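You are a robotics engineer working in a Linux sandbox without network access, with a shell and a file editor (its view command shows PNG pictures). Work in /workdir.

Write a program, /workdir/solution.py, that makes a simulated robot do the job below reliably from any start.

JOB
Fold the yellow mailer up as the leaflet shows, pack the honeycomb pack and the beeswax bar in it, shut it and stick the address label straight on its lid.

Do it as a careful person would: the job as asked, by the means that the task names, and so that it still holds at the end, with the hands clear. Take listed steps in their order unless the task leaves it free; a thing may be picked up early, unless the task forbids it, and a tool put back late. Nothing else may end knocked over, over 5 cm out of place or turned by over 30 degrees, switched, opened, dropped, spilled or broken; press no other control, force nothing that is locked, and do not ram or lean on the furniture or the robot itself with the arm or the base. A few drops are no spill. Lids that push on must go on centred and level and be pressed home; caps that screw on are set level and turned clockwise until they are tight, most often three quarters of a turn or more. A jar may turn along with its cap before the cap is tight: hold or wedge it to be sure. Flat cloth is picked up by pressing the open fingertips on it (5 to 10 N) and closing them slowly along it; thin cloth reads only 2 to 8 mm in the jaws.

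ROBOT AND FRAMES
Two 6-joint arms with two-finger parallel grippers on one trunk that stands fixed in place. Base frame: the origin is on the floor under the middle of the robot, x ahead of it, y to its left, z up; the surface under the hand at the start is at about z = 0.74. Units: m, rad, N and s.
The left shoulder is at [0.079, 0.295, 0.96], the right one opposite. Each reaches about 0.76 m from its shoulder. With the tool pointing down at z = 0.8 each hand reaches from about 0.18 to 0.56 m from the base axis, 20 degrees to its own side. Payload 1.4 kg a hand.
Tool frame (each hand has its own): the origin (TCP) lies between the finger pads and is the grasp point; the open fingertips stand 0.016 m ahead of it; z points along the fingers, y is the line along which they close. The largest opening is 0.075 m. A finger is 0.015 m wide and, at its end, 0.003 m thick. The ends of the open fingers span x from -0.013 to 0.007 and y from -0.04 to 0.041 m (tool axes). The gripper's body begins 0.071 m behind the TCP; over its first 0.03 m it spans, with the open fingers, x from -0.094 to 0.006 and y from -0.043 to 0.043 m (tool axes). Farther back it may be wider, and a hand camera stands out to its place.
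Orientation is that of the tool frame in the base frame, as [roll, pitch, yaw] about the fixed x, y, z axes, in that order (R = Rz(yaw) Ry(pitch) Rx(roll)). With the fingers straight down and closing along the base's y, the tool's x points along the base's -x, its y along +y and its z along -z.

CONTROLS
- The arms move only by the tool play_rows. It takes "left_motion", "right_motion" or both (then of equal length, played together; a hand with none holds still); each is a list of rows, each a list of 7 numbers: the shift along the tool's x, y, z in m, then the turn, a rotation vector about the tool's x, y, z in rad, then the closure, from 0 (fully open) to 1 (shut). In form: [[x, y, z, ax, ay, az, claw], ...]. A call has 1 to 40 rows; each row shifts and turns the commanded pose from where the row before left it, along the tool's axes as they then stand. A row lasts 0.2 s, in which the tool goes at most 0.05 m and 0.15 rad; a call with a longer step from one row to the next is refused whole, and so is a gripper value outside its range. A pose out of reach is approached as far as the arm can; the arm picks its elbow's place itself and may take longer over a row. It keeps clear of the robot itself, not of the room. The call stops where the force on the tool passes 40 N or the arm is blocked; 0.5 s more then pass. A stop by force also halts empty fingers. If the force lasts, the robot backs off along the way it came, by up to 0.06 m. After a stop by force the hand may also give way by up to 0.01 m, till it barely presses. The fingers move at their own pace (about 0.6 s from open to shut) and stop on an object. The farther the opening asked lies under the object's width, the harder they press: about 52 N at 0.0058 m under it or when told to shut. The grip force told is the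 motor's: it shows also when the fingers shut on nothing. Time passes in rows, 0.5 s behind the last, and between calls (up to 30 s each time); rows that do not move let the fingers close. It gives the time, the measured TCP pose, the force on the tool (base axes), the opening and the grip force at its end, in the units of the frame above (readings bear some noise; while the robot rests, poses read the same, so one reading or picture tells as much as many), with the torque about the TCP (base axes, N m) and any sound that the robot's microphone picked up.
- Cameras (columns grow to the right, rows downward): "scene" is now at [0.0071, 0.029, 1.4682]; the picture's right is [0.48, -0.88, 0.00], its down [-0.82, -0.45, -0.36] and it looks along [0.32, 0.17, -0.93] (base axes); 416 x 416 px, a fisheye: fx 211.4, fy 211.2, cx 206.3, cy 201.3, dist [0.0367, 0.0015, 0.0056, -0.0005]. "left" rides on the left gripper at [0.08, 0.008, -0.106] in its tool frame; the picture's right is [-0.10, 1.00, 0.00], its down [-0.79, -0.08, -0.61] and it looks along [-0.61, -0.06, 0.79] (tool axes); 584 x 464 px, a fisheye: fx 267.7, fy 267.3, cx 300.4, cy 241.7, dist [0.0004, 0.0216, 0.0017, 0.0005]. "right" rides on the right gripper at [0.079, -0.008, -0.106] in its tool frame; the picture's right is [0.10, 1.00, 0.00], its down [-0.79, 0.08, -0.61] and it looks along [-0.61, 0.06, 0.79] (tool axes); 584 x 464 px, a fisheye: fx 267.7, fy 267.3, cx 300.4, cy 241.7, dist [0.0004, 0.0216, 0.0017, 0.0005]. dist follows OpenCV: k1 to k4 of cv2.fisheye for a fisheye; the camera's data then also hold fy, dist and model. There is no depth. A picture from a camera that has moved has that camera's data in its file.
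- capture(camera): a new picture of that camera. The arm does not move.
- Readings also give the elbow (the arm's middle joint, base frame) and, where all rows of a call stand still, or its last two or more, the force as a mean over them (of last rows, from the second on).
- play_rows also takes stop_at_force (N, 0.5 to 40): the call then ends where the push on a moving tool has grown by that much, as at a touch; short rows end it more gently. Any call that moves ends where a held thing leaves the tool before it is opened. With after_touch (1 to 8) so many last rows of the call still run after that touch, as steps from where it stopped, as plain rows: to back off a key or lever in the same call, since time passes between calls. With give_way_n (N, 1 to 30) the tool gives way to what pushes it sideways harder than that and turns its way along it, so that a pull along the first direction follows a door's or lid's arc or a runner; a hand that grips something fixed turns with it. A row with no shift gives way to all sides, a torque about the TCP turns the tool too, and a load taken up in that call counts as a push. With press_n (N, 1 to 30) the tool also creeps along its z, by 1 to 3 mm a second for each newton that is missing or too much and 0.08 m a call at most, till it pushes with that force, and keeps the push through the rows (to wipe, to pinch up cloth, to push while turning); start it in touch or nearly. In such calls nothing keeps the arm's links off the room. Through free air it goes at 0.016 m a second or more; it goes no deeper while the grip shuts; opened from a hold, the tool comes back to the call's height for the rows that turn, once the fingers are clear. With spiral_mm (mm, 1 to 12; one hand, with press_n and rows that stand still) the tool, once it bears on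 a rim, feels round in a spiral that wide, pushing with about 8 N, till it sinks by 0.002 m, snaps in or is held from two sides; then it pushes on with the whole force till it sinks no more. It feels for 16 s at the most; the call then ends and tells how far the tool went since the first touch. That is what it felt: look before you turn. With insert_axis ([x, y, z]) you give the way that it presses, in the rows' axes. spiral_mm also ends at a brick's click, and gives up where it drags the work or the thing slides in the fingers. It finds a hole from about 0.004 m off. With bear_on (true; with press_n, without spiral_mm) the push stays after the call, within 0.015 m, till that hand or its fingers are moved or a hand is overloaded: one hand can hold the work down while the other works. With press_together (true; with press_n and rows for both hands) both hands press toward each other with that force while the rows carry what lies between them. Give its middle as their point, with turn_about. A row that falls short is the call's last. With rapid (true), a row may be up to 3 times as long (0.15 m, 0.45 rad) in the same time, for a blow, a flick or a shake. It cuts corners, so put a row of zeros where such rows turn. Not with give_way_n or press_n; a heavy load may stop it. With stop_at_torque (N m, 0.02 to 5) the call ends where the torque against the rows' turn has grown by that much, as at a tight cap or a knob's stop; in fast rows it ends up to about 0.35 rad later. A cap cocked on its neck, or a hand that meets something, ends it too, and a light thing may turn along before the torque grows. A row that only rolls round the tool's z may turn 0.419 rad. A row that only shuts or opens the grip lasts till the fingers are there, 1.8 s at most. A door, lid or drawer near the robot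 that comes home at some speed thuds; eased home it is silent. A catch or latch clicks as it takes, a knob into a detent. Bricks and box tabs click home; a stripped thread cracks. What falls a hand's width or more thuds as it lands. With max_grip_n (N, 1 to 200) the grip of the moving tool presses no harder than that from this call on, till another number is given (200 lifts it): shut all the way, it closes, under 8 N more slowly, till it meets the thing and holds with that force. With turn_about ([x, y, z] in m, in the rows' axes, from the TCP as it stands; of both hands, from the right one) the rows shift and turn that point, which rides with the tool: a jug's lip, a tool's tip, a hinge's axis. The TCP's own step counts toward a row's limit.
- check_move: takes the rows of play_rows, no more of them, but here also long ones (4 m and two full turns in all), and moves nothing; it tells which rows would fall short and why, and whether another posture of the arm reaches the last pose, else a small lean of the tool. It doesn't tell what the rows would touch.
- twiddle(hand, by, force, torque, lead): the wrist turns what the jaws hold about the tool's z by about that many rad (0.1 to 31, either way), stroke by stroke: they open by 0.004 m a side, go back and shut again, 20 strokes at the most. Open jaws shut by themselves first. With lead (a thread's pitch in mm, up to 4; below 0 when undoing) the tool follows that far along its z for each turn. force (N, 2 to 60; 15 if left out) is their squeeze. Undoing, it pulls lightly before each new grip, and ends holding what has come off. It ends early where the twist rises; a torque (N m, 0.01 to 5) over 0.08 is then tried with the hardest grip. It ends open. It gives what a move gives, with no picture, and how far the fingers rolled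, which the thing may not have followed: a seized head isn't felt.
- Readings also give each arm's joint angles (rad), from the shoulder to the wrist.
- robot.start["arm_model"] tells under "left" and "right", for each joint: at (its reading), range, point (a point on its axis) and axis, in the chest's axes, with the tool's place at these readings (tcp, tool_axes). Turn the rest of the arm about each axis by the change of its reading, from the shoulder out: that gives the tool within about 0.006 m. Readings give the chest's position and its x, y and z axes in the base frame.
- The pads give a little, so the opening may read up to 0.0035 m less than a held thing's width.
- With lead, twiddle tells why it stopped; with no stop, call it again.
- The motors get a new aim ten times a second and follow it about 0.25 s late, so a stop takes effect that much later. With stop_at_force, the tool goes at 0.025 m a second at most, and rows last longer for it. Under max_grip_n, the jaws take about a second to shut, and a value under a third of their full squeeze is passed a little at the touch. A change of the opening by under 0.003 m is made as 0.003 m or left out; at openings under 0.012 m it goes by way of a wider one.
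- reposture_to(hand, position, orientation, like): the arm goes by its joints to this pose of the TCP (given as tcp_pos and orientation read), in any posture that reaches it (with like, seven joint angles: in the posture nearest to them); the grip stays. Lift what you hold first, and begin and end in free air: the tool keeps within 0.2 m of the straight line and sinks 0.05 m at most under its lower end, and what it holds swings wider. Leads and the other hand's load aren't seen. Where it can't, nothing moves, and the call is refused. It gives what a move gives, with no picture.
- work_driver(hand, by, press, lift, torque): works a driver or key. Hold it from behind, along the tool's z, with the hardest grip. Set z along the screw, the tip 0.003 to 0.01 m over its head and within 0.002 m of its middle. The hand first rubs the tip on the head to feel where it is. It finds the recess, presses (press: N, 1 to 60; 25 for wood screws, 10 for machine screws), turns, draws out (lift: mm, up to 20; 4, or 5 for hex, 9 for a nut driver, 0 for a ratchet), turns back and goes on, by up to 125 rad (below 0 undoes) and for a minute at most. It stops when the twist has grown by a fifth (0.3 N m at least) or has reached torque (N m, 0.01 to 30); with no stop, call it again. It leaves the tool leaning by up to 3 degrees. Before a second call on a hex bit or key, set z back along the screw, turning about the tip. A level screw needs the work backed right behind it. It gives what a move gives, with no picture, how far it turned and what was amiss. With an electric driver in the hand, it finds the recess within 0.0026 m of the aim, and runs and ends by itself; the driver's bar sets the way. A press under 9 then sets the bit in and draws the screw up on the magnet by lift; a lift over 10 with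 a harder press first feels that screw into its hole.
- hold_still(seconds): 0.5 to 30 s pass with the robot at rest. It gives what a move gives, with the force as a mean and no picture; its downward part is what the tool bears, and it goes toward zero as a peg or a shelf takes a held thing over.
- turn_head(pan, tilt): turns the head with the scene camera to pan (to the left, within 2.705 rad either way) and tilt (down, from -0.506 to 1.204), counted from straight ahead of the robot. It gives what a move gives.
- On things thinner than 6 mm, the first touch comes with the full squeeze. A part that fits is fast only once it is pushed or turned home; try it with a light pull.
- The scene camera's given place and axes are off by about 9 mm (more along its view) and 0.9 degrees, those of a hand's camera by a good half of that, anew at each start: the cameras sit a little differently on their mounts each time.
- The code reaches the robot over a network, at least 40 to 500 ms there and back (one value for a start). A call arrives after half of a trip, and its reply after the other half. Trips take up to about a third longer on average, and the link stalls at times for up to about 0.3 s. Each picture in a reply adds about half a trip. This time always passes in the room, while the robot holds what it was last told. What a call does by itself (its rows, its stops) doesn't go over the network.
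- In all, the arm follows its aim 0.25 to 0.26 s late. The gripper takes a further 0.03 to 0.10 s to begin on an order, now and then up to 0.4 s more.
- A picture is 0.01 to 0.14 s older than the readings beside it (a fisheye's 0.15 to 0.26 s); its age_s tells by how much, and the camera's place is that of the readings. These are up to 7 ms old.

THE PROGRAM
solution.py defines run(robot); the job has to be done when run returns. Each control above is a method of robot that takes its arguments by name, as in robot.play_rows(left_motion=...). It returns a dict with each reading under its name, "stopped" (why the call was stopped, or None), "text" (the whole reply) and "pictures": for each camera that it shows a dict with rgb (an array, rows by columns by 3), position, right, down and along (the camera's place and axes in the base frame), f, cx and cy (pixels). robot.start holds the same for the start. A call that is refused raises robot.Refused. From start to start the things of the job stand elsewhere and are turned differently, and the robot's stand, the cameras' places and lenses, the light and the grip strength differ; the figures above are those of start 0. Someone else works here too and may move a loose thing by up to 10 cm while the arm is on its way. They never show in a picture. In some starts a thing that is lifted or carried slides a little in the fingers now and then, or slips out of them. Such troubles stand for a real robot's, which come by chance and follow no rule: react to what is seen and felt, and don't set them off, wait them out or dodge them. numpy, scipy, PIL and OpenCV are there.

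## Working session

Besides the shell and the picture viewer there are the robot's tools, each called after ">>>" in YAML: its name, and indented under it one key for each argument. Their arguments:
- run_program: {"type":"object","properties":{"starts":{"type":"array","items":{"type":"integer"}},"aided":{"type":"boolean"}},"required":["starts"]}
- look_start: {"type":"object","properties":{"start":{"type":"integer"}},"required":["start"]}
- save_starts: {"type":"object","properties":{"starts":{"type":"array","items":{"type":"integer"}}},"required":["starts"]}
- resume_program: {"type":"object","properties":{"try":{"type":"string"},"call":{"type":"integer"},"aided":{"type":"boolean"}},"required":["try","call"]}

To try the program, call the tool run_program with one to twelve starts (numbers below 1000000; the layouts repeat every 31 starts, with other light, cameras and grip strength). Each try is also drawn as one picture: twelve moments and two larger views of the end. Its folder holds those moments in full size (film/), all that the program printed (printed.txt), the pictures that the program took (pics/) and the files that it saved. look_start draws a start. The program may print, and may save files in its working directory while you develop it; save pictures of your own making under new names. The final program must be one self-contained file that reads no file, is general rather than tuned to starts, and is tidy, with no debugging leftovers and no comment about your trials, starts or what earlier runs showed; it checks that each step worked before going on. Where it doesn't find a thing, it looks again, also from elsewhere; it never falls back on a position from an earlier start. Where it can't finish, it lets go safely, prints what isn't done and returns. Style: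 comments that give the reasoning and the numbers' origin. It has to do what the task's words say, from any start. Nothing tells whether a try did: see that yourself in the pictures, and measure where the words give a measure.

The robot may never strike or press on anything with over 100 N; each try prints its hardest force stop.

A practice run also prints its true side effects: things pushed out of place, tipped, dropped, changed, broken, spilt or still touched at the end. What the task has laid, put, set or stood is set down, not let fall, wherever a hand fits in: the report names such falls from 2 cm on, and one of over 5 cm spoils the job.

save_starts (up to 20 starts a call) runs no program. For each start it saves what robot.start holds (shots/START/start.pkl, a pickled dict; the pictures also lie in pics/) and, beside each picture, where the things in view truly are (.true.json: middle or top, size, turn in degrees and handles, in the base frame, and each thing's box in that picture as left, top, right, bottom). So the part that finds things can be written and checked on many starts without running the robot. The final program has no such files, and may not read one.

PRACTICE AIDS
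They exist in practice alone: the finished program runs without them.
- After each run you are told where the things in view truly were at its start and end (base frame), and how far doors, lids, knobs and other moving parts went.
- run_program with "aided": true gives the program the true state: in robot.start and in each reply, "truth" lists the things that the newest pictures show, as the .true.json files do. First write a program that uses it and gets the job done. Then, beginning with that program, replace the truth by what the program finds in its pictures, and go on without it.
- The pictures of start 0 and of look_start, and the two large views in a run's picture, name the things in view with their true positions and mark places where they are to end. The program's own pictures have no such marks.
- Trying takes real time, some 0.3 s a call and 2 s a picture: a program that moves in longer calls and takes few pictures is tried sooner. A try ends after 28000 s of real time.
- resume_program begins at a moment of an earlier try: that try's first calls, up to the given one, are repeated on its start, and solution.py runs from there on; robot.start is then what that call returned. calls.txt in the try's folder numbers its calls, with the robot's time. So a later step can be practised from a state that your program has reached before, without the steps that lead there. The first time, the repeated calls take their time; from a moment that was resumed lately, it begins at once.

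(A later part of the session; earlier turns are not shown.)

```bash
cd /workdir; cat dev/p_work.py; cat dev/p_plan.py
```

```text
class Upset(Exception):
    """A step has gone wrong in a way that a fresh look and another try may mend."""


class Unfinished(Exception):
    """The job cannot go on."""


OTHER = {"left": "right", "right": "left"}
# the front edge of the robot's trunk, on which the arms stand
TRUNK = skin(block((0.1, 0.14), (-0.4, 0.4), (0.85, 0.9)), 0.015)
# Of each thing: its size in mm, the height it lies at, its kind of colour, and the side of the table where the search begins.
THINGS = {"feeder": ((120, 112, 76), TABLE, "dark", -0.3), "label": ((50, 80, 0.2), TABLE + 0.0755, "white", -0.3),
          "bar": ((75, 32, 20), TABLE, "yellow", 0.3), "pack": ((84, 57, 27), TABLE, "pale", 0.3)}


def gap(points, tree):
    return min(tree.query(points, distance_upper_bound=0.04)[0].min(), 0.04)


def near(a, b, metres, degrees, symmetry=360):
    """Whether two poses lie within some distance and angle of each other."""
    return np.hypot(a.x - b.x, a.y - b.y) < metres and abs((a.yaw - b.yaw + symmetry / 2) % symmetry - symmetry / 2) < degrees


class Room:
    """How much room a hand has, as a part of what it needs: 38 mm to the robot, 10 mm to card and things, 15 mm over the table."""

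    def __init__(self, arm, hard, soft):
        self.arm = arm
        self.hard, self.soft = cKDTree(np.vstack([TRUNK] + hard)), cKDTree(np.vstack([TRUNK] + soft))

    def at(self, q, claw, tips=True):
        """Without tips, the fingers' ends may come down to the table."""
        points = self.arm.shape(q, claw)
        low = points[:, 2] if tips else points[np.linalg.norm(points - self.arm.aim_at(q, claw).p, axis=1) > 0.06, 2]
        return min(gap(points, self.hard) / 0.038, gap(points, self.soft) / 0.01, (low.min() - TABLE) / 0.015)

    def best(self, choices, aims=lambda choice: choice, least=-1.0):
        """The first of the choices whose aims are all in reach and have room, else the one that has most."""
        best = (least, None)
        for choice in choices:
            room = 1.0
            for aim in aims(choice):
                q = self.arm.posture(aim)
                room = min(room, least if q is None else self.at(q, aim.claw, False))
                if room <= best[0]:
                    break
            if room > best[0]:
                best = (room, choice)
            if room >= 1:
                break
        if best[0] < 0.8: print("tight", self.arm.name, round(best[0], 2))  # dev
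        if best[1] is None:
            raise Upset(f"the {self.arm.name} hand does not reach there")
        return best[1]


class Worker:
    """What all steps need: moving through free air, pressing, pinching, and knowing where things are."""

    def __init__(self, robot):
        self.rig = Rig(robot)
        self.arms = self.rig.arms
        self.eyes = Eyes(self.rig)
        # only the middle of the first search: the blank is looked for within 35 cm of it, turned any way
        self.box = Box(0.45, 0, 0)
        self.things = {}
        self.table = None

    def room(self, hand, folds=(), beside=None, but=()):
        """The room left by the things and the card (but for those named), by the card in further states (folds),
        and by the other hand at some aims (beside)."""
        other = self.arms[OTHER[hand]]
        beside = [other.aim] if beside is None else beside
        soft = [fold if isinstance(fold, np.ndarray) else self.box.standing(fold, but) for fold in (None, *folds)]
        soft += [thing.points() for name, thing in self.things.items() if name not in but]
        return Room(self.arms[hand], [other.sweep(beside)] if beside else [], soft + ([self.table.wall] if self.table else []))

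    def travel(self, hand, goal, rest=0):
        """Go through free air. Lines between postures stay in reach; detours lead over the top or round by the shoulder."""
        arm, room, out = self.arms[hand], self.room(hand), -SIGN[hand]
        start = arm.aim
        posture = lambda aim, q=arm.q_home: arm.solve(aim.tip(), aim.R, q)[0]
        first, last = arm.q_goal, posture(goal)
        enough = min(1, room.at(first, start.claw) * 0.9, room.at(last, goal.claw) * 0.9)
        lifts = np.array([(0, 0, 0), (0, 0, 0.06), (0, 0, 0.13), (-0.05, out * 0.06, 0.08), (0, out * 0.12, 0.1), (0, 0, 0.22)])
        outs, ins = [posture(start.but(lift), first) for lift in lifts], [posture(goal.but(lift), last) for lift in lifts]
        middles = [[]] + [[posture(Aim([0.33, out * 0.33, TABLE + z], DOWN, 0))] for z in (0.16, 0.26)]
        routes = [[first, a] + middle + [b, last] for a in outs for b in ins for middle in middles]
        known = {}

        def leg(a, b):
            if (id(a), id(b)) not in known:
                postures = np.linspace(a, b, int(np.abs(b - a).max() / 0.05) + 2)
                known[id(a), id(b)] = min(room.at(q, start.claw if a is first else goal.claw) for q in postures)
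            return known[id(a), id(b)]

        best = (-np.inf, None)
        for route in sorted(routes, key=lambda route: np.linalg.norm(np.diff(route, axis=0), axis=1).sum()):
            least = np.inf
            for a, b in zip(route, route[1:]):
                least = min(least, leg(a, b))
                if least <= best[0]:
                    break
            else:
                best = (least, route)
                if least >= enough:
                    break
        if best[0] < enough: print("tight travel", hand, round(best[0], 2), round(enough, 2))  # dev
        path = []
        for a, b in zip(best[1], best[1][1:]):
            p, q = arm.aim_at(a, 0), arm.aim_at(b, 0)
            rows = max(np.linalg.norm(q.p - p.p) / 0.04, np.linalg.norm(rotvec(p.R.T @ q.R)) / 0.125, np.abs(b - a).max() / 0.15)
            path += [arm.aim_at(q, start.claw if a is first else goal.claw) for q in np.linspace(a, b, int(np.ceil(rows - 0.02)) + 1)[1:]]
        self.rig.go(hand, *path, goal, step=0.049, turn=0.148, rest=rest)

    def touch(self, hand, aim):
        """Come down on something, and give the shift from the aim to its true height. The calibration leaves up to 5 mm of doubt
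        about that. The arm yields 0.7 mm to a newton, and the hand another 0.2 mm, which the readings do not show."""
        arm = self.arms[hand]
        self.rig.go(hand, aim.but(UP * 0.004), aim.but(-UP * 0.008), step=0.004, rest=1)
        self.show("touch", hand)  # dev
        return UP * (arm.where()[2] - aim.p[2] + 0.0002 * arm.force[2])

    def press(self, hand, aim, force):
        """Touch first, then bear on: a fingertip that is loaded in the air runs sideways."""
        self.rig.go(hand, aim.but(self.touch(hand, aim) - UP * 0.0002 * force, push=-UP * force), rest=1)
        self.show("press", hand)  # dev

    def pressing(self, hand, points):
        """Ways to press on some points with the lowest corner of the shut fingertips, upright hands first."""
        turns = [tool(rz(yaw) @ Y, rz(yaw) @ -X, lean, pitch) for yaw in sorted(range(-120, 121, 20), key=lambda yaw: abs(yaw - 10 * SIGN[hand]))
                 for pitch in (0, 15, 30, 42) for lean in (0, -15, 15, -30, 30, -42, 42)]
        return [[Aim(p, R, 1, corner(R)) for p in points] for R in sorted(turns, key=lambda R: round(R[2, 2], 3)) if R[2, 2] < -0.63]

    def pinch(self, hand, aim, depth=0.03, shut=None):
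        """Come along the fingers, and shut them on card."""
        self.travel(hand, aim.but(-aim.R[:, 2] * depth))
        self.confirm()
        self.rig.go(hand, aim, step=0.015)
        self.rig.go(hand, shut or aim.but(claw=1), rest=1)
        self.show("pinched", hand)  # dev
        self.check_pinch(hand)

    def check_pinch(self, hand):
        # card of 2.6 mm reads 1.3 to 2.5 mm, since the pads give
        if self.arms[hand].width < 0.0007:
            raise Upset(f"the {hand} hand has no card between its fingers")

    def let_go(self, hand, depth=0.045):
        aim = self.arms[hand].aim.but(claw=claw(25), push=np.zeros(3), twist=np.zeros(3))
        self.rig.go(hand, aim, rest=2, max_grip_n=200)
        self.rig.go(hand, aim.but(-aim.R[:, 2] * depth), step=0.02)

    def stow(self, *hands):
        """Let go of the card, and take the hands out of the scene camera's view of the table."""
        for hand in hands or HANDS:
            arm, aside = self.arms[hand], Aim([0.22, -SIGN[hand] * 0.52, 0.97], rz(-SIGN[hand] * 40) @ DOWN, 1)
            if arm.aim.claw == 1 and arm.width > 0.0007 and not len(arm.load):
                self.let_go(hand)
            elif arm.aim.push.any():
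                slack = arm.aim.but(push=np.zeros(3))
                self.rig.go(hand, slack, slack.but(-slack.R[:, 2] * 0.01 + UP * 0.015))
            if not np.allclose(arm.aim.p, aside.p, atol=0.03):
                self.travel(hand, aside)

    def views(self):
        """Pictures of the table to search in: straight ahead, then with the head turned other ways."""
        self.stow()
        yield self.eyes.view()
        for pan, tilt in ((0.5, 1.1), (-0.5, 1.1), (0, 0.9)):
            self.rig.robot.turn_head(pan=pan, tilt=tilt)
            self.rig.wait(0.5)
            view = self.eyes.view()
            self.rig.robot.turn_head(pan=0, tilt=1.2)
            yield view

    def locate(self, view, box, *wider):
        """The mailer in a picture: where it was, or else in ever wider searches (metres, degrees). Gives it and the part of its outline that was found."""
        loose = {name: 8 for name, angle in box.angles.items() if angle}
        best, found = view.refine(box, "yellow", loose)
        for reach, turn in ((0.13, 35), *wider):
            other, better = view.refine(view.match(box, "yellow", reach, range(-turn, turn + 1, 5))[0], "yellow", loose, (8, 5, 3, 2))
            if better > 1.2 * found:
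                best, found = other, better
            if found > 0.7:
                break
        return box.at(best.x, best.y, best.yaw), found

    def glance(self, view, others=(), wider=()):
        """Find the mailer, folded as is thought unless one of some other states fills its silhouette better by 5 square cm. Tells whether it was seen."""
        fits = [self.locate(view, self.box.at(self.box.x, self.box.y, self.box.yaw, **state), *wider) for state in ({}, *others)]
        gains = [view.agreement(box) + 5 * (k == 0) for k, (box, _) in enumerate(fits)]
        box, found = fits[np.argmax(gains)]
        self.seen(view, box, found, gains)  # dev
        if found > 0.35:
            self.box = box
        return found > 0.35

    def look(self, *others):
        """Find the mailer and whatever else has been moved. Gives the picture."""
        for view in self.views():
            # the folded box looks much the same from behind, so only the flat blank is tried all the way round
            if self.glance(view, others, [(0.35, 80 if self.box.angles["back"] else 180)]):
                gone = [name for name, thing in self.things.items() if thing.base == TABLE and view.misses(thing)]
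                for name in gone + ["label"] * ("feeder" in gone and "label" in self.things):
                    self.find(name, view)
                return view
        raise Unfinished("the mailer was not found")

    def confirm(self):
        """The mailer may have been moved while a hand was on its way."""
        if self.eyes.view().misses(self.box):
            raise Upset("the mailer is not where it was")

    def spot(self, view, name, reach):
        """A thing's place in one picture, or None."""
        size, base, kind, side = THINGS[name]
        known = [] if name == "label" else [self.box] + [thing for other, thing in self.things.items() if other != name]
        thing, _ = view.match(self.things.get(name, Thing(0.45, side, 0, size, base)), kind, reach, range(0, 180, 10), known)
        # the silhouette changes with the place, so it is drawn anew where the thing was found
        thing, score = view.match(thing, kind, 0.04, range(-8, 9, 4), known)
        thing, found = view.refine(thing, kind, radii=(5, 3, 2) if view.source[0] == "scene" else (12, 7, 4, 2))
        self.spotted(view, name, thing, score, found)  # dev
        return thing if score > 0.42 and found > 0.25 else None

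    def find(self, name, view=None):
        for view in itertools.chain([view] if view else [], self.views()):
            thing = self.spot(view, name, 0.4)
            if thing:
                self.things[name] = thing
                return thing
        raise Unfinished(f"the {name} was not found")

    def viewpoints(self, hand, count):
        """Postures of many kinds from which a hand's camera sees the blank in the half of its picture that the fingers leave free."""
        arm, room, middle, chosen = self.arms[hand], self.room(hand), self.box.p(*PIVOT), []
        out = np.degrees(np.arctan2(*(middle - arm.point[0])[1::-1]))
        for turn, lean, pitch, back in qmc.Halton(4, seed=len(self.eyes.sights)).random(300):
            R = rz(out + 160 * turn - 80) @ tool(Y, -X, 70 * lean - 35, 45 * pitch)
            aim = Aim(middle - R @ (unit([-0.35, 0, 1]) * (0.22 + 0.11 * back) + [0.08, 0, -0.122]), R, 1)
            q = arm.posture(aim)
            if q is not None and aim.p[2] > TABLE + 0.07 and room.at(q, 1) >= 1:
                chosen.append((q, aim))
                if len(chosen) == count:
                    break
        while chosen:
            chosen.sort(key=lambda choice: np.abs(choice[0] - arm.q_goal).max())
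            yield chosen.pop(0)[1]

    def calibrate(self, count):
        """The readings are some degrees off. The blank's known outline, seen from many postures, tells by how much."""
        eyes, todo, view = self.eyes, list(HANDS), self.look()
        eyes.blanks.append(self.box)
        eyes.sight(view)
        for _ in range(5):
            hand, before, first = todo[0], self.box, len(eyes.sights)
            for aim in self.viewpoints(hand, count):
                self.travel(hand, aim, rest=1)
                eyes.sight(eyes.view(hand))
            view = self.look()
            # the pictures count only if the blank has lain still meanwhile
            if near(before, self.box, 0.004, 1) and len(eyes.sights) >= first + count // 2:
                todo.pop(0)
            else:
                del eyes.sights[first:]
                eyes.blanks.append(self.box)
            eyes.sight(view)
            if not todo:
                eyes.calibrate()
                for arm in self.arms.values():
                    arm.aim = arm.aim_at(arm.q_goal, arm.aim.claw)
                self.box = eyes.blanks[-1]
                return
        raise Unfinished("the hands' cameras did not see the blank well")


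def patches(*rectangles):
    """Points 10 mm apart over some rectangles (x from, x to, y from, y to)."""
    return np.vstack([block(np.linspace(x0, x1, int(abs(x1 - x0) / 10) + 2), np.linspace(y0, y1, int((y1 - y0) / 10) + 2), [0])
                      for x0, x1, y0, y1 in rectangles])


def look_up(image, points):
    col, row = np.moveaxis(np.round(cells(points[..., :2])).astype(int), -1, 0)
    return image[np.clip(row, 0, image.shape[0] - 1), np.clip(col, 0, image.shape[1] - 1)]


def placed(points, box):
    return points @ box.R.T / 1000 + box.p(0, 0, 0)


# The room that each part of the work takes, in the mailer's axes: the card, and the parts of a hand that are lower than the
# feeder's top (on the right) or the goods' (on the left). The figures follow from the hand's shape and its aims.
BLANK = np.vstack([np.linspace([*a, 0], [*b, 0], 5) for *_, outline in PANELS.values() for a, b in zip(outline, outline[1:] + outline[:1])])
FLAT_WORK = np.r_[BLANK, patches((140, 213, 60, 185), (-272, -218, -45, 50), (-190, -140, 60, 145))]
ROLL_WORK = patches((-130, 330, -65, 60), (220, 300, -168, -65), (218, 264, 60, 95))
LID_WORK = patches((-150, 150, -90, 90))
# The blank turns about a point 50 mm behind the floor's middle, where its enclosing circle is least.
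PIVOT = np.array([0, 50, 0])


class Table:
    """The table's top and what stands on it besides the things of the job, as the scene camera shows it."""

    def __init__(self, view, known):
        opened = lambda mask: grown(~grown(~mask, 0.007), 0.007)
        blue = view.map("yellow") < -0.5
        _, parts, stats, _ = cv2.connectedComponentsWithStats(np.uint8(opened(blue)))
        top = fill([RASTER[blue & (parts > 0) & (stats[parts, cv2.CC_STAT_AREA] * CELL ** 2 > 0.01)]])
        self.inside = distance(~top)
        # card may hang over the front edge; behind the table's middle, whatever is not blue may be the leaflet
        self.other = opened(~blue & ~grown(view.covers(*known), 0.012) & (top | (RASTER[..., 0] > 0.5)))
        rim = RASTER[::4, ::4][(self.other & grown(~self.other, 0.012) & (RASTER[..., 0] < 0.8))[::4, ::4]]
        self.wall = np.vstack([np.c_[rim, np.full(len(rim), TABLE + z)] for z in np.arange(0, 0.28, 0.012)])

    def clearance(self, things):
        """How far each cell is from the nearest obstacle; below 0 inside one."""
        taken = self.other | fill(body for thing in things for body in thing.bodies())
        return distance(taken) - distance(~taken)

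    def station(self, work, fixed, loose, near, spread):
        """A place for the mailer, its front toward the robot: near a wanted one, with room for the work and on the table."""
        free, goods = self.clearance(fixed), [distance(fill(thing.bodies())) for thing in loose]

        def cost(box):
            points = placed(work, box)
            short = max(0.018 - look_up(free, points).min(), 0.025 - look_up(self.inside, box.p(0, -81, 0)), 0)
            return (np.sum(((np.array([box.x, box.y]) - near) / spread) ** 2) + (short / 0.004) ** 2
                    + sum(0.7 * (look_up(good, points).min() < 0.025) for good in goods))

        return min((Box(x, y, -90) for x in np.arange(0.38, 0.451, 0.005) for y in np.arange(-0.12, 0.261, 0.005)), key=cost)


class Route:
    """The cheapest ways to slide and turn the flat blank to a goal, on a grid of 2 cm and 10 degrees."""

    STEP = np.array([0.02, 0.02, 10])
    MOVES = np.array([move for move in np.ndindex(3, 3, 3) if move != (1, 1, 1)]) - 1
    # a turn of 10 degrees takes the fingertips about 3 cm
    LENGTHS = np.linalg.norm(MOVES * [0.02, 0.02, 0.03], axis=1)

    def __init__(self, table, fixed, loose, goal):
        self.goal, self.first = goal, np.r_[goal.p(*PIVOT)[:2], goal.yaw] - self.STEP * [10, 18, 0]
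        free, goods = table.clearance(fixed), distance(fill(body for thing in loose for body in thing.bodies()))
        middles = (np.stack(np.meshgrid(range(21), range(37), indexing="ij"), -1) * 0.02 + self.first[:2])
        cost = np.zeros((21, 37, 36))
        for k in range(36):
            points = middles[:, :, None] + ((BLANK - PIVOT) @ rz(goal.yaw + 10 * k).T)[:, :2] / 1000
            near = np.maximum(0.045 - look_up(free, points).min(2), 0) / 0.01
            hanging = np.maximum(np.mean(look_up(table.inside, points) == 0, 2) - 0.05, 0) / 0.05
            far = np.maximum(np.linalg.norm((middles - [0.43, 0]) * [1, 0.5], axis=2) - 0.08, 0) / 0.03
            cost[..., k] = 1 + near ** 3 + 1000 * np.mean(look_up(free, points) <= 0, 2) + hanging ** 2 + far ** 2 + (look_up(goods, points).min(2) < 0.03)
        cost[[0, -1]] = cost[:, [0, -1]] = 1e6
        self.cost, self.togo = cost, np.full(cost.shape, np.inf)
        self.togo[10, 18, 0] = 0
        for _ in range(70):
            for move, length in zip(self.MOVES, self.LENGTHS):
                self.togo = np.minimum(self.togo, np.roll(self.togo, -move, (0, 1, 2)) + cost * length)

    def poses(self, box):
        """The blank's poses from where it is to the goal."""
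        here = np.r_[box.p(*PIVOT)[:2], box.yaw]
        node, path = np.clip(np.round((here - self.first) / self.STEP).astype(int), [1, 1, -999], [19, 35, 999]), [here]
        index = lambda node: tuple(np.transpose(node % self.cost.shape))
        while self.togo[index(node)] > 0:
            node = node + self.MOVES[np.argmin(self.togo[index(node + self.MOVES)] + self.cost[index(node)] * self.LENGTHS)]
            path.append(self.first + node * self.STEP)
        path = np.array(path[:max(len(path) - 1, 1)] + [self.first + node * self.STEP])
        path[1:-1] = (path[:-2] + path[1:-1] + path[2:]) / 3
        return [box.at(*(np.array([x, y]) - (rz(yaw) @ PIVOT)[:2] / 1000), yaw) for x, y, yaw in path]
```

```bash
cd /workdir; sed -n 1,400p dev/p_job.py
```

```text
GOODS = ("bar", "pack")
# Card creeps under load: in this many seconds a fold that is held has set as far as it will.
SETTLE = 7.0
# friction of card on the table
SLIDING = 0.5


def sprung(angle):
    """Where a crease comes to rest after a fold to this angle. A right angle thus takes a fold of about 160 degrees."""
    return max(0.6 * (angle - 13), 0)


def chain(side, *angles):
    """The angles of a side's three creases."""
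    return {f"{side} {name}": angle for name, angle in zip(("outer", "top", "inner"), angles)}


# a side that is locked, one that has been rolled but has sprung open, and one that lies flat
LOCKED, LOOSE, FLAT = (90, 90, 90), (52, 42, 66), (0, 0, 0)


class Job(Worker):
    """The steps of the job. Places on the mailer are in its own axes, in mm."""

    def __init__(self, robot):
        super().__init__(robot)
        self.stations, self.route = {}, None
        # the farthest that the lid and the tuck flap have been folded
        self.most = {"lid": 0, "tuck": 0}

    def steps(self):
        """The ears are folded while the walls beside them leave room for a hand; the order is otherwise the leaflet's."""
        step = lambda action, *args, states=(): partial(self.attempt, partial(action, *args), *states)
        fold = lambda panel, *action: step(*action, states=[{panel: angle} for angle in (90, 45, 20, 0)])
        failures = [{"back": back, **chain("left", *side)} for back, side in ((46, LOOSE), (46, FLAT), (20, FLAT), (0, FLAT))]
        return [("find the things", self.survey),
                ("slide the blank into reach", self.prepare),
                ("fold the right back ear", fold("right back ear", self.back_ear, "right")),
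                ("fold the front wall", fold("front", self.front)),
                ("fold the left front ear", fold("left front ear", self.front_ear, "left")),
                ("fold the left back ear", fold("left back ear", self.back_ear, "left")),
                ("fold the right front ear", fold("right front ear", self.front_ear, "right")),
                ("raise the back wall and lock the left side", step(self.left_wall, states=[{"back": 90, **chain("left", *LOCKED)}, *failures])),
                ("lock the right side", step(self.right_wall, states=[chain("right", *side) for side in (LOCKED, LOOSE, FLAT)])),
                ("pack the goods", self.pack),
                ("fold the right wing", fold("right wing", self.wing, "right")),
                ("fold the left wing", fold("left wing", self.wing, "left")),
                ("fold the tuck flap", step(self.tuck)),
                ("shut the lid", step(self.close)),
                ("stick the label on", self.label)]

    def attempt(self, action, *states):
        """Do a step, look at the outcome, and try again if need be. states: how the card is to stand, and how else it may."""
        for _ in range(4):
            try:
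                action()
                trouble = None
            except Upset as upset:
                trouble = upset
            self.look(*states)
            if states[0].items() <= self.box.angles.items() if states else trouble is None:
                return
            print("RETRY", trouble, states and {name: self.box.angles[name] for name in states[0]})  # dev
        raise Unfinished(trouble or "the card springs back")

    # ---- making room

    def survey(self):
        for hand in HANDS:
            self.rig.anchor(hand)
        self.rig.robot.turn_head(pan=0, tilt=1.2)
        self.calibrate(8)
        view = self.look()
        for name in THINGS:
            self.find(name, view)
        self.table = table = Table(view, [self.box, *self.things.values()])
        fixed, loose = [self.things["feeder"], self.things["label"]], [self.things[name] for name in GOODS]
        # both hands reach all folds with the mailer 0.39 to 0.44 m ahead; the left hand does most at the lid
        flat = table.station(FLAT_WORK, fixed, loose, (0.4, 0), (0.03, 0.08))
        self.stations = {"flat": flat, "roll": table.station(ROLL_WORK, fixed, [], (flat.x, flat.y), (0.03, 0.05)),
                         "lid": table.station(LID_WORK, fixed, [], (0.39, 0.07), (0.02, 0.02))}
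        self.route = Route(table, fixed, loose, flat)
        self.planned(view)  # dev

    def prepare(self):
        """The errors of the readings change with the posture, so they are measured once more where the work is done."""
        self.attempt(partial(self.bring, 0.008, 2.5))
        self.calibrate(6)

    def clear_way(self):
        """Goods that lie where the blank or the hands have to go are set down farther out."""
        used = [body for box in self.route.poses(self.box) for body in box.bodies()]
        used += [placed(work, box) for work, box in zip((FLAT_WORK[len(BLANK):], ROLL_WORK, LID_WORK), self.stations.values())]
        used, shoulder = distance(fill(used)), self.arms["left"].point[0, :2]
        for name in sorted(GOODS, key=lambda name: -self.things[name].y):
            thing = self.things[name]
            if look_up(used, thing.points()).min() < 0.012:
                others = self.table.clearance([other for key, other in self.things.items() if key != name])
                room = np.minimum.reduce([used - 0.07, others - 0.08, self.table.inside - 0.065, np.zeros_like(used)])
                reach = np.maximum(np.abs(np.linalg.norm(RASTER - shoulder, axis=2) - 0.35) - 0.06, 0) + np.maximum(0.29 - RASTER[..., 0], 0)
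                cost = 20 * (reach - room) + np.linalg.norm(RASTER - [thing.x, thing.y], axis=2)
                self.shift(name, thing.at(*RASTER.reshape(-1, 2)[cost.argmin()], 0), 0.015)

    def bring(self, metres=0.025, degrees=6):
        """Slide the blank to its station, stroke by stroke, unless it lies that near it."""
        for _ in range(14):
            self.clear_way()
            if near(self.box, self.stations["flat"], metres, degrees):
                return
            poses = self.route.poses(self.box)
            # the rest of the way in equal strokes of up to 60 degrees or 18 cm
            strokes = np.ceil((len(poses) - 1) / 6)
            self.drag(poses[:int(np.ceil((len(poses) - 1) / strokes)) + 1])
            self.look()
        raise Unfinished("the blank could not be slid into place")

    def drag(self, poses, force=8.0):
        """Slide the blank through some poses. One hand's fingertips cannot turn it, so both hands press, far apart."""
        tracks = np.array([placed(self.box.spots(), box) for box in poses])
        free = self.table.clearance([self.things["feeder"], self.things["label"]])
        spare = np.minimum(look_up(self.table.inside, tracks).min(0) - 0.02, look_up(free, tracks).min(0) - 0.09)
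        cost = {}
        for hand, arm in self.arms.items():
            # an upright hand works from 0.27 to 0.46 m from its shoulder; farther out it has to lean
            reach = np.linalg.norm((tracks - arm.point[0])[..., :2], axis=2)
            short = np.minimum.reduce([spare, reach.min(0) - 0.27, tracks[..., 0].min(0) - 0.28, spare * 0])
            cost[hand] = np.maximum(reach.max(0) - 0.46, 0) ** 2 * 8 - 10 * short
        between = (tracks[:, :, None, 1] - tracks[:, None, :, 1]).min(0)
        score = np.minimum(between, 0.22) - 0.1 * between - cost["left"][:, None] - cost["right"]
        paths = {}
        for hand, spot in zip(HANDS, np.unravel_index(np.argmax(score), score.shape)):
            turns = [tool(SIGN[hand] * Y, -X, 15, pitch) for pitch in range(0, 51, 3)]
            paths[hand] = self.room(hand, beside=[]).best([Aim(p, R, 1, corner(R)) for p in tracks[:, spot]] for R in turns)
        for hand in HANDS:
            self.travel(hand, paths[hand][0].but(UP * 0.02))
        if self.eyes.view().misses(self.box):
            return
        self.rig.move({hand: [path[0].but(-UP * 0.002), path[0].but(push=-UP * force)] for hand, path in paths.items()}, step=0.01)

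        def pull(a, b):
            # the table's friction is fed forward, or the soft arms would trail by a centimetre or two; the fingers bend by 4 mm more
            way = (b.p - a.p) / max(np.linalg.norm(b.p - a.p), 0.002)
            return b.but(way * 0.004, push=(SLIDING * way - UP) * force)

        self.rig.move({hand: [pull(a, b) for a, b in zip(path, path[1:])] for hand, path in paths.items()}, step=0.012, rest=1)
        self.box = goal = poses[-1]
        self.show("dragged", *HANDS)  # dev
        # the card creeps under the fingertips and falls a tenth behind; on the last stroke the hands go on by what is missing
        ends = {hand: path[-1] for hand, path in paths.items()}
        for _ in range(3 * near(goal, self.stations["flat"], 0.001, 0.1)):
            if not self.glance(self.eyes.view()) or near(self.box, goal, 0.004, 1.2) or not near(self.box, goal, 0.04, 15):
                break
            before, ends = ends, {hand: aim.but(p=goal.p(*self.box.local(aim.p))) for hand, aim in ends.items()}
            self.rig.move({hand: [pull(before[hand], aim)] for hand, aim in ends.items()}, step=0.008, rest=1)
            self.box = goal
        self.rig.move({hand: [aim.but(push=-UP * force), aim, aim.but(UP * 0.03)] for hand, aim in ends.items()})

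    # ---- folds that begin flat on the table

    def hold(self, hand, spots, work, folds=()):
        """Pin the card to the table at one of some spots, leaning so as to leave room for the other hand's aims (work)
        and for the card on its way (folds). 18 N give the card a hold of 9 N on the table."""
        poses = self.pressing(hand, [self.box.p(*spot, CARD) for spot in spots])
        # a later spot in the list counts as 8 degrees more of lean
        ranked = sorted(((np.degrees(np.arccos(-aim.R[2, 2])) + 8 * k, aim) for aims in poses for k, aim in enumerate(aims)), key=lambda pair: pair[0])
        aim = self.room(hand, folds, work).best([aim for _, aim in ranked], lambda aim: [aim, aim.but(UP * 0.02)])
        print("hold", self.box.local(aim.p), aim.R[:, 2], aim.R[:, 0])  # dev
        self.travel(hand, aim.but(UP * 0.02))
        self.confirm()
        self.press(hand, aim, 18)

    def against(self, hand, *path, **options):
        """Push along the table while the hand that holds the card pushes back as hard, so that the card stays put."""
        other = self.arms[OTHER[hand]].aim
        back = [other.but(push=np.r_[-aim.push[:2], other.push[2]]) for aim in path]
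        self.rig.move({hand: path, OTHER[hand]: back}, **options)

    def swing(self, hand, name, hinge, camera, least, marks):
        """Gives aims for the outer finger of the half open hand along an arc about a crease that lies on the table. They push
        toward the crease (push) and round it (drive). The hand is pitched just enough to reach the arc's marks."""
        hinge, out, camera = self.box.p(*hinge, CARD / 2), self.box.R @ [*PANELS[name][2], 0], self.box.R @ camera

        def arc(pitch, angle, radius, push=0.0, lean=10, opening=30, drive=0.0):
            R = tool(-out, camera, lean, pitch)
            c, s = np.cos(np.radians(angle)), np.sin(np.radians(angle))
            along, normal = out * c + UP * s, out * s - UP * c
            return Aim(hinge + (along * radius + normal * CARD / 2) / 1000, R, claw(opening), fingertip(R, out, opening), -along * push - normal * drive)

        return partial(arc, self.room(hand, beside=[], but=[name]).best(range(least, 51, 3), lambda pitch: [arc(pitch, *mark) for mark in marks]))

    def crack(self, hand, arc, length, top, push):
        """A flat panel leaves no gap for a finger. Its edge is lifted by friction, which sets the crease by about 10 degrees.
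        Gives the table's height as the finger has felt it."""
        arm, start = self.arms[hand], arc(0, length + 6)
        self.travel(hand, start.but(UP * 0.025))
        for push in (push, push * 1.15):
            self.rig.go(hand, start.but(UP * 0.02), start.but(UP * 0.012), step=0.006)
            level = self.touch(hand, start)
            # the finger stays on the table while the push grows, or it would ride over the edge
            self.against(hand, start.but(level - UP * 0.002), *[arc(0, length - 1, push).but(level - UP * deep / 1000) for deep in (2, 1.7, 1.4, 1.1)])
            self.show("pushed", hand, OTHER[hand])  # dev
            self.against(hand, arc(0, length - 1, push).but(level),
                         *[arc(a, length - 1, push).but(level + UP * (0.001 + a / 12000)) for a in np.linspace(5, top, 7)])
            self.show("cracked", hand)  # dev
            # with no edge to bear on, the push carries the finger on
            slipped = (arm.where() - arm.aim.p) @ unit(arm.aim.push) > 0.0085
            self.against(hand, arc(top, length + 7).but(level), arc(top / 2, length + 9).but(level))
            if not slipped:
                break
        return level

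    def over_fold(self, hand, name, arc, radius, angle, drive):
        """The finger, once under a panel, takes it over the top, holds it there, and lets it come back."""
        path = [arc(a, radius, 0, np.clip(32 - a / 5, 10, 20), 30, drive) for a in np.linspace(60, angle, 9)]
        self.against(hand, arc(48, radius - 1, 1, 20, 30, drive), *path, step=0.012)
        self.show("folded", hand)  # dev
        self.rig.wait(SETTLE)
        self.against(hand, *[arc(a, radius + 2) for a in np.linspace(angle - 10, 70, 5)], step=0.02)
        self.rig.go(hand, self.arms[hand].aim.but(UP * 0.03))
        self.box.angles[name] = 90

    def back_ear(self, side):
        self.bring()
        s, name, length, radius, angle = SIGN[side], side + " back ear", 53.8, 42, 157
        marks = [(0, length + 7, 0, 20), (45, radius, 0, 20), (90, radius), (130, radius), (angle, radius)]
        arc, level = self.swing(side, name, (s * 94.7, 82), -Y, 10, marks), np.zeros(3)
        self.hold(OTHER[side], [(-s * 55, 25), (-s * 70, 30)], [arc(*mark) for mark in marks], [{name: a} for a in np.linspace(0, angle, 16)])
        if self.box.angles[name] == 0:
            # an upright blade meets the edge with its whole end, which grips best
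            level = self.crack(side, self.swing(side, name, (s * 94.7, 82), -Y, 0, [(0, length + 9), (42, length)]), length, 42, 8)
        else:
            self.travel(side, arc(0, length + 12, 0, 20).but(UP * 0.03))
        self.rig.go(side, arc(0, length + 5, 0, 20).but(level + UP * 0.002), step=0.008, rest=1)
        self.against(side, *[arc(a, length - 4 - a / 4, 3.5, 20).but(level + UP * 0.002) for a in range(0, 37, 6)], step=0.01)
        self.show("raised", side)  # dev
        self.over_fold(side, name, arc, radius, angle, 0)

    def crack_side(self, side, pinned=False):
        """The finger takes the inner wall's edge between its two tabs. A push of over 9 N would buckle the innermost crease
        first; that would then take all of the roll, and the tabs would stay short of the floor."""
        s, marks = SIGN[side], [(0, 70), (52, 61)]
        arc = self.swing(side, side + " inner", (s * 157, -7), -Y, 0, marks)
        if not pinned:
            self.hold(OTHER[side], [(-s * 20, 5), (-s * 40, 22)], [arc(*mark) for mark in marks])
        self.crack(side, arc, 61, 52, 7.5)
        self.rig.go(side, self.arms[side].aim.but(UP * 0.02))
        self.box.angles[side + " top"] = 10
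        self.show("let", side)  # dev

    def on_ear(self, side, back, pitch, opening):
        """The hand astride a back ear that is folded in, with the back wall at some angle."""
        name = side + " back ear"
        p = self.box.on(name, (SIGN[side] * 130.7, 93, 0), {"back": back, name: 90})[0]
        return Aim(p, self.box.R @ tool(X, -Y, 0, pitch), claw(opening))

    def least_pitch(self, side):
        return self.room(side, beside=[], but=PANELS).best(range(0, 31, 3), lambda pitch: [self.on_ear(side, self.box.angles["back"], pitch, 30)])

    def crack_front(self):
        """The front wall's crease is too stiff for a lift by friction. So the left hand pins the wall to the table,
        and the right hand swings all the rest of the blank up by an ear."""
        box, angle = self.box, 42
        ear, hinge = self.on_ear("right", 0, self.least_pitch("right"), 30), box.p(0, -59, CARD / 2)
        turn = lambda a: rot(box.R @ X * np.radians(a))
        tipped = lambda *angles: [ear.but(claw=1).turned(hinge, turn(a)) for a in np.linspace(*angles)]
        self.hold("left", [(-15, -81)], tipped(0, angle, 3), [(placed(FACES["floor"], box) - hinge) @ turn(angle + 5).T + hinge])
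        self.pinch("right", ear)
        pin = self.arms["left"].aim.but(push=np.zeros(3))
        self.rig.go("right", *tipped(0, angle, 13), step=0.012, rest=12)
        self.show("tipped", "left", "right")  # dev
        # the pin goes before the blank is laid back, or the crease would be bent flat again
        self.rig.go("right", *tipped(angle, 20, 4), step=0.02)
        self.rig.go("left", pin, pin.but(UP * 0.035))
        self.rig.go("right", *tipped(20, 0, 4), step=0.015)
        box.angles["front"] = 20
        self.let_go("right")
        self.look()

    def front(self):
        self.bring()
        if self.box.angles["front"] == 0:
            self.crack_front()
            self.bring()
        radius, angle = 45.5, 152
        marks = [(0, 64, 0, 25, 50), (0, radius, 0, 25, 50), (45, radius, 0, 20), (90, radius), (130, radius), (angle, radius)]
        arc = self.swing("left", "front", (-62, -59), -X, 18, marks)
        self.hold("right", [(40, 22), (60, 22)], [arc(*mark) for mark in marks], [{"front": a} for a in np.linspace(0, angle, 16)])
        self.travel("left", arc(*marks[0]).but(UP * 0.029))
        self.rig.go("left", arc(*marks[0]).but(UP * 0.004), step=0.01)
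        self.against("left", arc(0, radius + 2, 1, 25, 50).but(UP * 0.004), step=0.008)
        self.against("left", *[arc(a, radius, 3, 25 - a / 8, 50 - a / 2, min(a / 5, 3)).but(UP * 0.003) for a in range(0, 37, 6)], step=0.01)
        self.show("raised", "left")  # dev
        # the crease yields at about 180 N mm, which is 4 N at the finger
        self.over_fold("left", "front", arc, radius, angle, 4)

    def front_ear(self, side):
        """The ear stands in the air, so the hand pinches it and turns it with the wrist. The wall is held a little short
        of upright, which keeps the ear's lower edge off the floor."""
        self.bring()
        box, s, name, last = self.box, SIGN[side], side + " front ear", 156

        def aim(angle, opening=0):
            p, R = box.on(name, (s * 130.7, -96, 0), {"front": 87, name: angle})
            x, z = R[:, 0] * -s, R[:, 1]
            return Aim(p, np.c_[x, cross(z, x), z], claw(opening))

        # the wrist's range may not reach back to the ear's angle; the closing jaws then turn the ear the first bit
        now = box.angles[name] - 3
        astride = lambda angle: aim(angle, 45).but(p=aim(now).p)
        first = self.room(side, beside=[], but=[name, "front"]).best(np.arange(now, now + 43, 3), lambda angle: [astride(angle)])
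        work = [astride(first)] + [aim(angle, 15) for angle in np.linspace(30, last, 13)]
        self.hold(OTHER[side], [(-s * 40, 22), (-s * 60, 22)], work, [{name: 45}, {name: 90}])
        self.pinch(side, astride(first), shut=aim(first))
        for angles in ((first, 90), (90, last)):
            self.rig.go(side, *[aim(angle) for angle in np.linspace(*angles, 7)], step=0.01, turn=0.14)
            self.show("ear", side)  # dev
            self.check_pinch(side)
            box.angles[name] = sprung(angles[1])
        self.rig.wait(SETTLE)
        self.rig.go(side, *[aim(angle) for angle in np.linspace(last, 90, 6)], step=0.015, turn=0.14)
        box.angles[name] = 90
        self.let_go(side, 0.03)

    # ---- the side walls

    def raise_back(self):
        """A pinch is rigid and the wrist tilts only so far, so the hands take turns at the ears. The right one ends holding."""
        box, rest = self.box, 90 - self.box.angles["back"]
        turns = 1 if rest < 52 - self.least_pitch("right") else max(2, int(np.ceil(rest / (52 - max(map(self.least_pitch, HANDS))))))
        turn, side = rest / turns, HANDS[turns % 2]
        # the blade's sloping edge must stay off the lid
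        first = max(47 - turn, *map(self.least_pitch, HANDS[-turns:]))
        for _ in range(turns):
            back = box.angles["back"]
            self.pinch(side, self.on_ear(side, back, first, 30))
            self.stow(OTHER[side])
            self.rig.go(side, *[self.on_ear(side, back + b, first + b, 0).but(push=-UP * 5) for b in np.linspace(0, turn, 9)], step=0.012)
            box.angles["back"] = back + turn
            self.show("up", side)  # dev
            self.check_pinch(side)
            side = OTHER[side]

    def bear_down(self, hand):
        """A hand that pinches a side of the box presses it down, and twists so as to press the far side down too."""
        aim = self.arms[hand].aim
        self.rig.go(hand, aim.but(R=rot(self.box.R @ Y * -SIGN[hand] * 0.06) @ aim.R, push=-UP * 10), rest=1)
        self.show("bear", hand)  # dev

    def roll(self, side):
        """Curl a side's three panels up and over the ears, and squeeze them till the tabs click into the floor's slots."""
        box, s, arm = self.box, SIGN[side], self.arms[side]

        def aim(x, z, lean, opening):
            R = box.R @ tool(-s * X, -Y, lean, 30)
            return Aim(box.p(s * x, -14, z), R, claw(opening), fingertip(R, box.R @ (-s * X), opening))

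        self.travel(side, aim(232, 34, 35, 0))
        self.rig.go(side, aim(227, 7, 35, 0), step=0.012)
        # The inner fingertip goes under the lifted edge and up the outer wall. Over the top the jaws open, so that
        # it rides down the inner wall while the outer finger keeps the outer wall upright.
        path = [(213, 7, 35, 0), (206, 22, 35, 0), (194, 35, 35, 0), (178, 47, 35, 0), (150, 66, 38, 0), (120, 77, 40, 15), (98, 78, 40, 35),
                (79, 73, 40, 50), (64, 62, 40, 52), (60, 48, 30, 46), (59, 34, 15, 42), (61, 24, 0, 39), (73, 15, 0, 27)]
        for part in (path[:4], path[4:8], path[8:]):  # dev
            self.rig.go(side, *[aim(*at) for at in part], step=0.008); self.show(str(part[-1][:2]), side)  # dev
        #final self.rig.go(side, *[aim(*at) for at in path], step=0.008)
        clicks = self.rig.clicks
        for z in (10, 8, 8):
            # only a pinch low down brings the tabs over the slots; three layers of card then read under 10.5 mm
            self.rig.go(side, aim(76, z + 1, 0, 26), aim(94.5, z, 0, 0), step=0.004, rest=3, max_grip_n=200)
            self.show("shut", side)  # dev
            if arm.width < 0.0105:
                # a light grip lets the fingers slide, and they wipe the inner wall down into the slots
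                self.rig.go(side, aim(94.5, z, 0, 0), rest=2, max_grip_n=7)
                self.rig.go(side, aim(94.5, 4, 0, 0).but(push=arm.aim.R[:, 2] * 18), step=0.004, rest=2)
                self.show("wiped", side)  # dev
                self.rig.go(side, aim(94.5, 6, 0, 0))
                if self.rig.clicks > clicks:
                    break
        self.rig.go(side, aim(82, 7, 0, 25), rest=2, max_grip_n=200)
        self.rig.go(side, aim(82, 75, 0, 25), rest=1)
        box.angles.update(chain(side, *(LOCKED if self.rig.clicks > clicks else LOOSE)))

    def left_wall(self):
        """The back wall would spring back, so it is held till the left side has locked its ear in."""
        self.bring()
        if self.box.angles["left top"] == 0:
            self.crack_side("left")
            self.look()
        self.raise_back()
        self.bear_down("right")
        self.glance(self.eyes.view())
        self.roll("left")

    def carry(self, goal):
        """Pinch the left wall, and slide the box by it."""
        on_wall = lambda box: Aim(box.p(-94.5, -20, 34), box.R @ tool(X, -Y, 0, 30), claw(35))
        self.pinch("left", on_wall(self.box), 0.045)
        self.rig.go("left", on_wall(goal).but(claw=1), step=0.012, turn=0.05, rest=1)
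```

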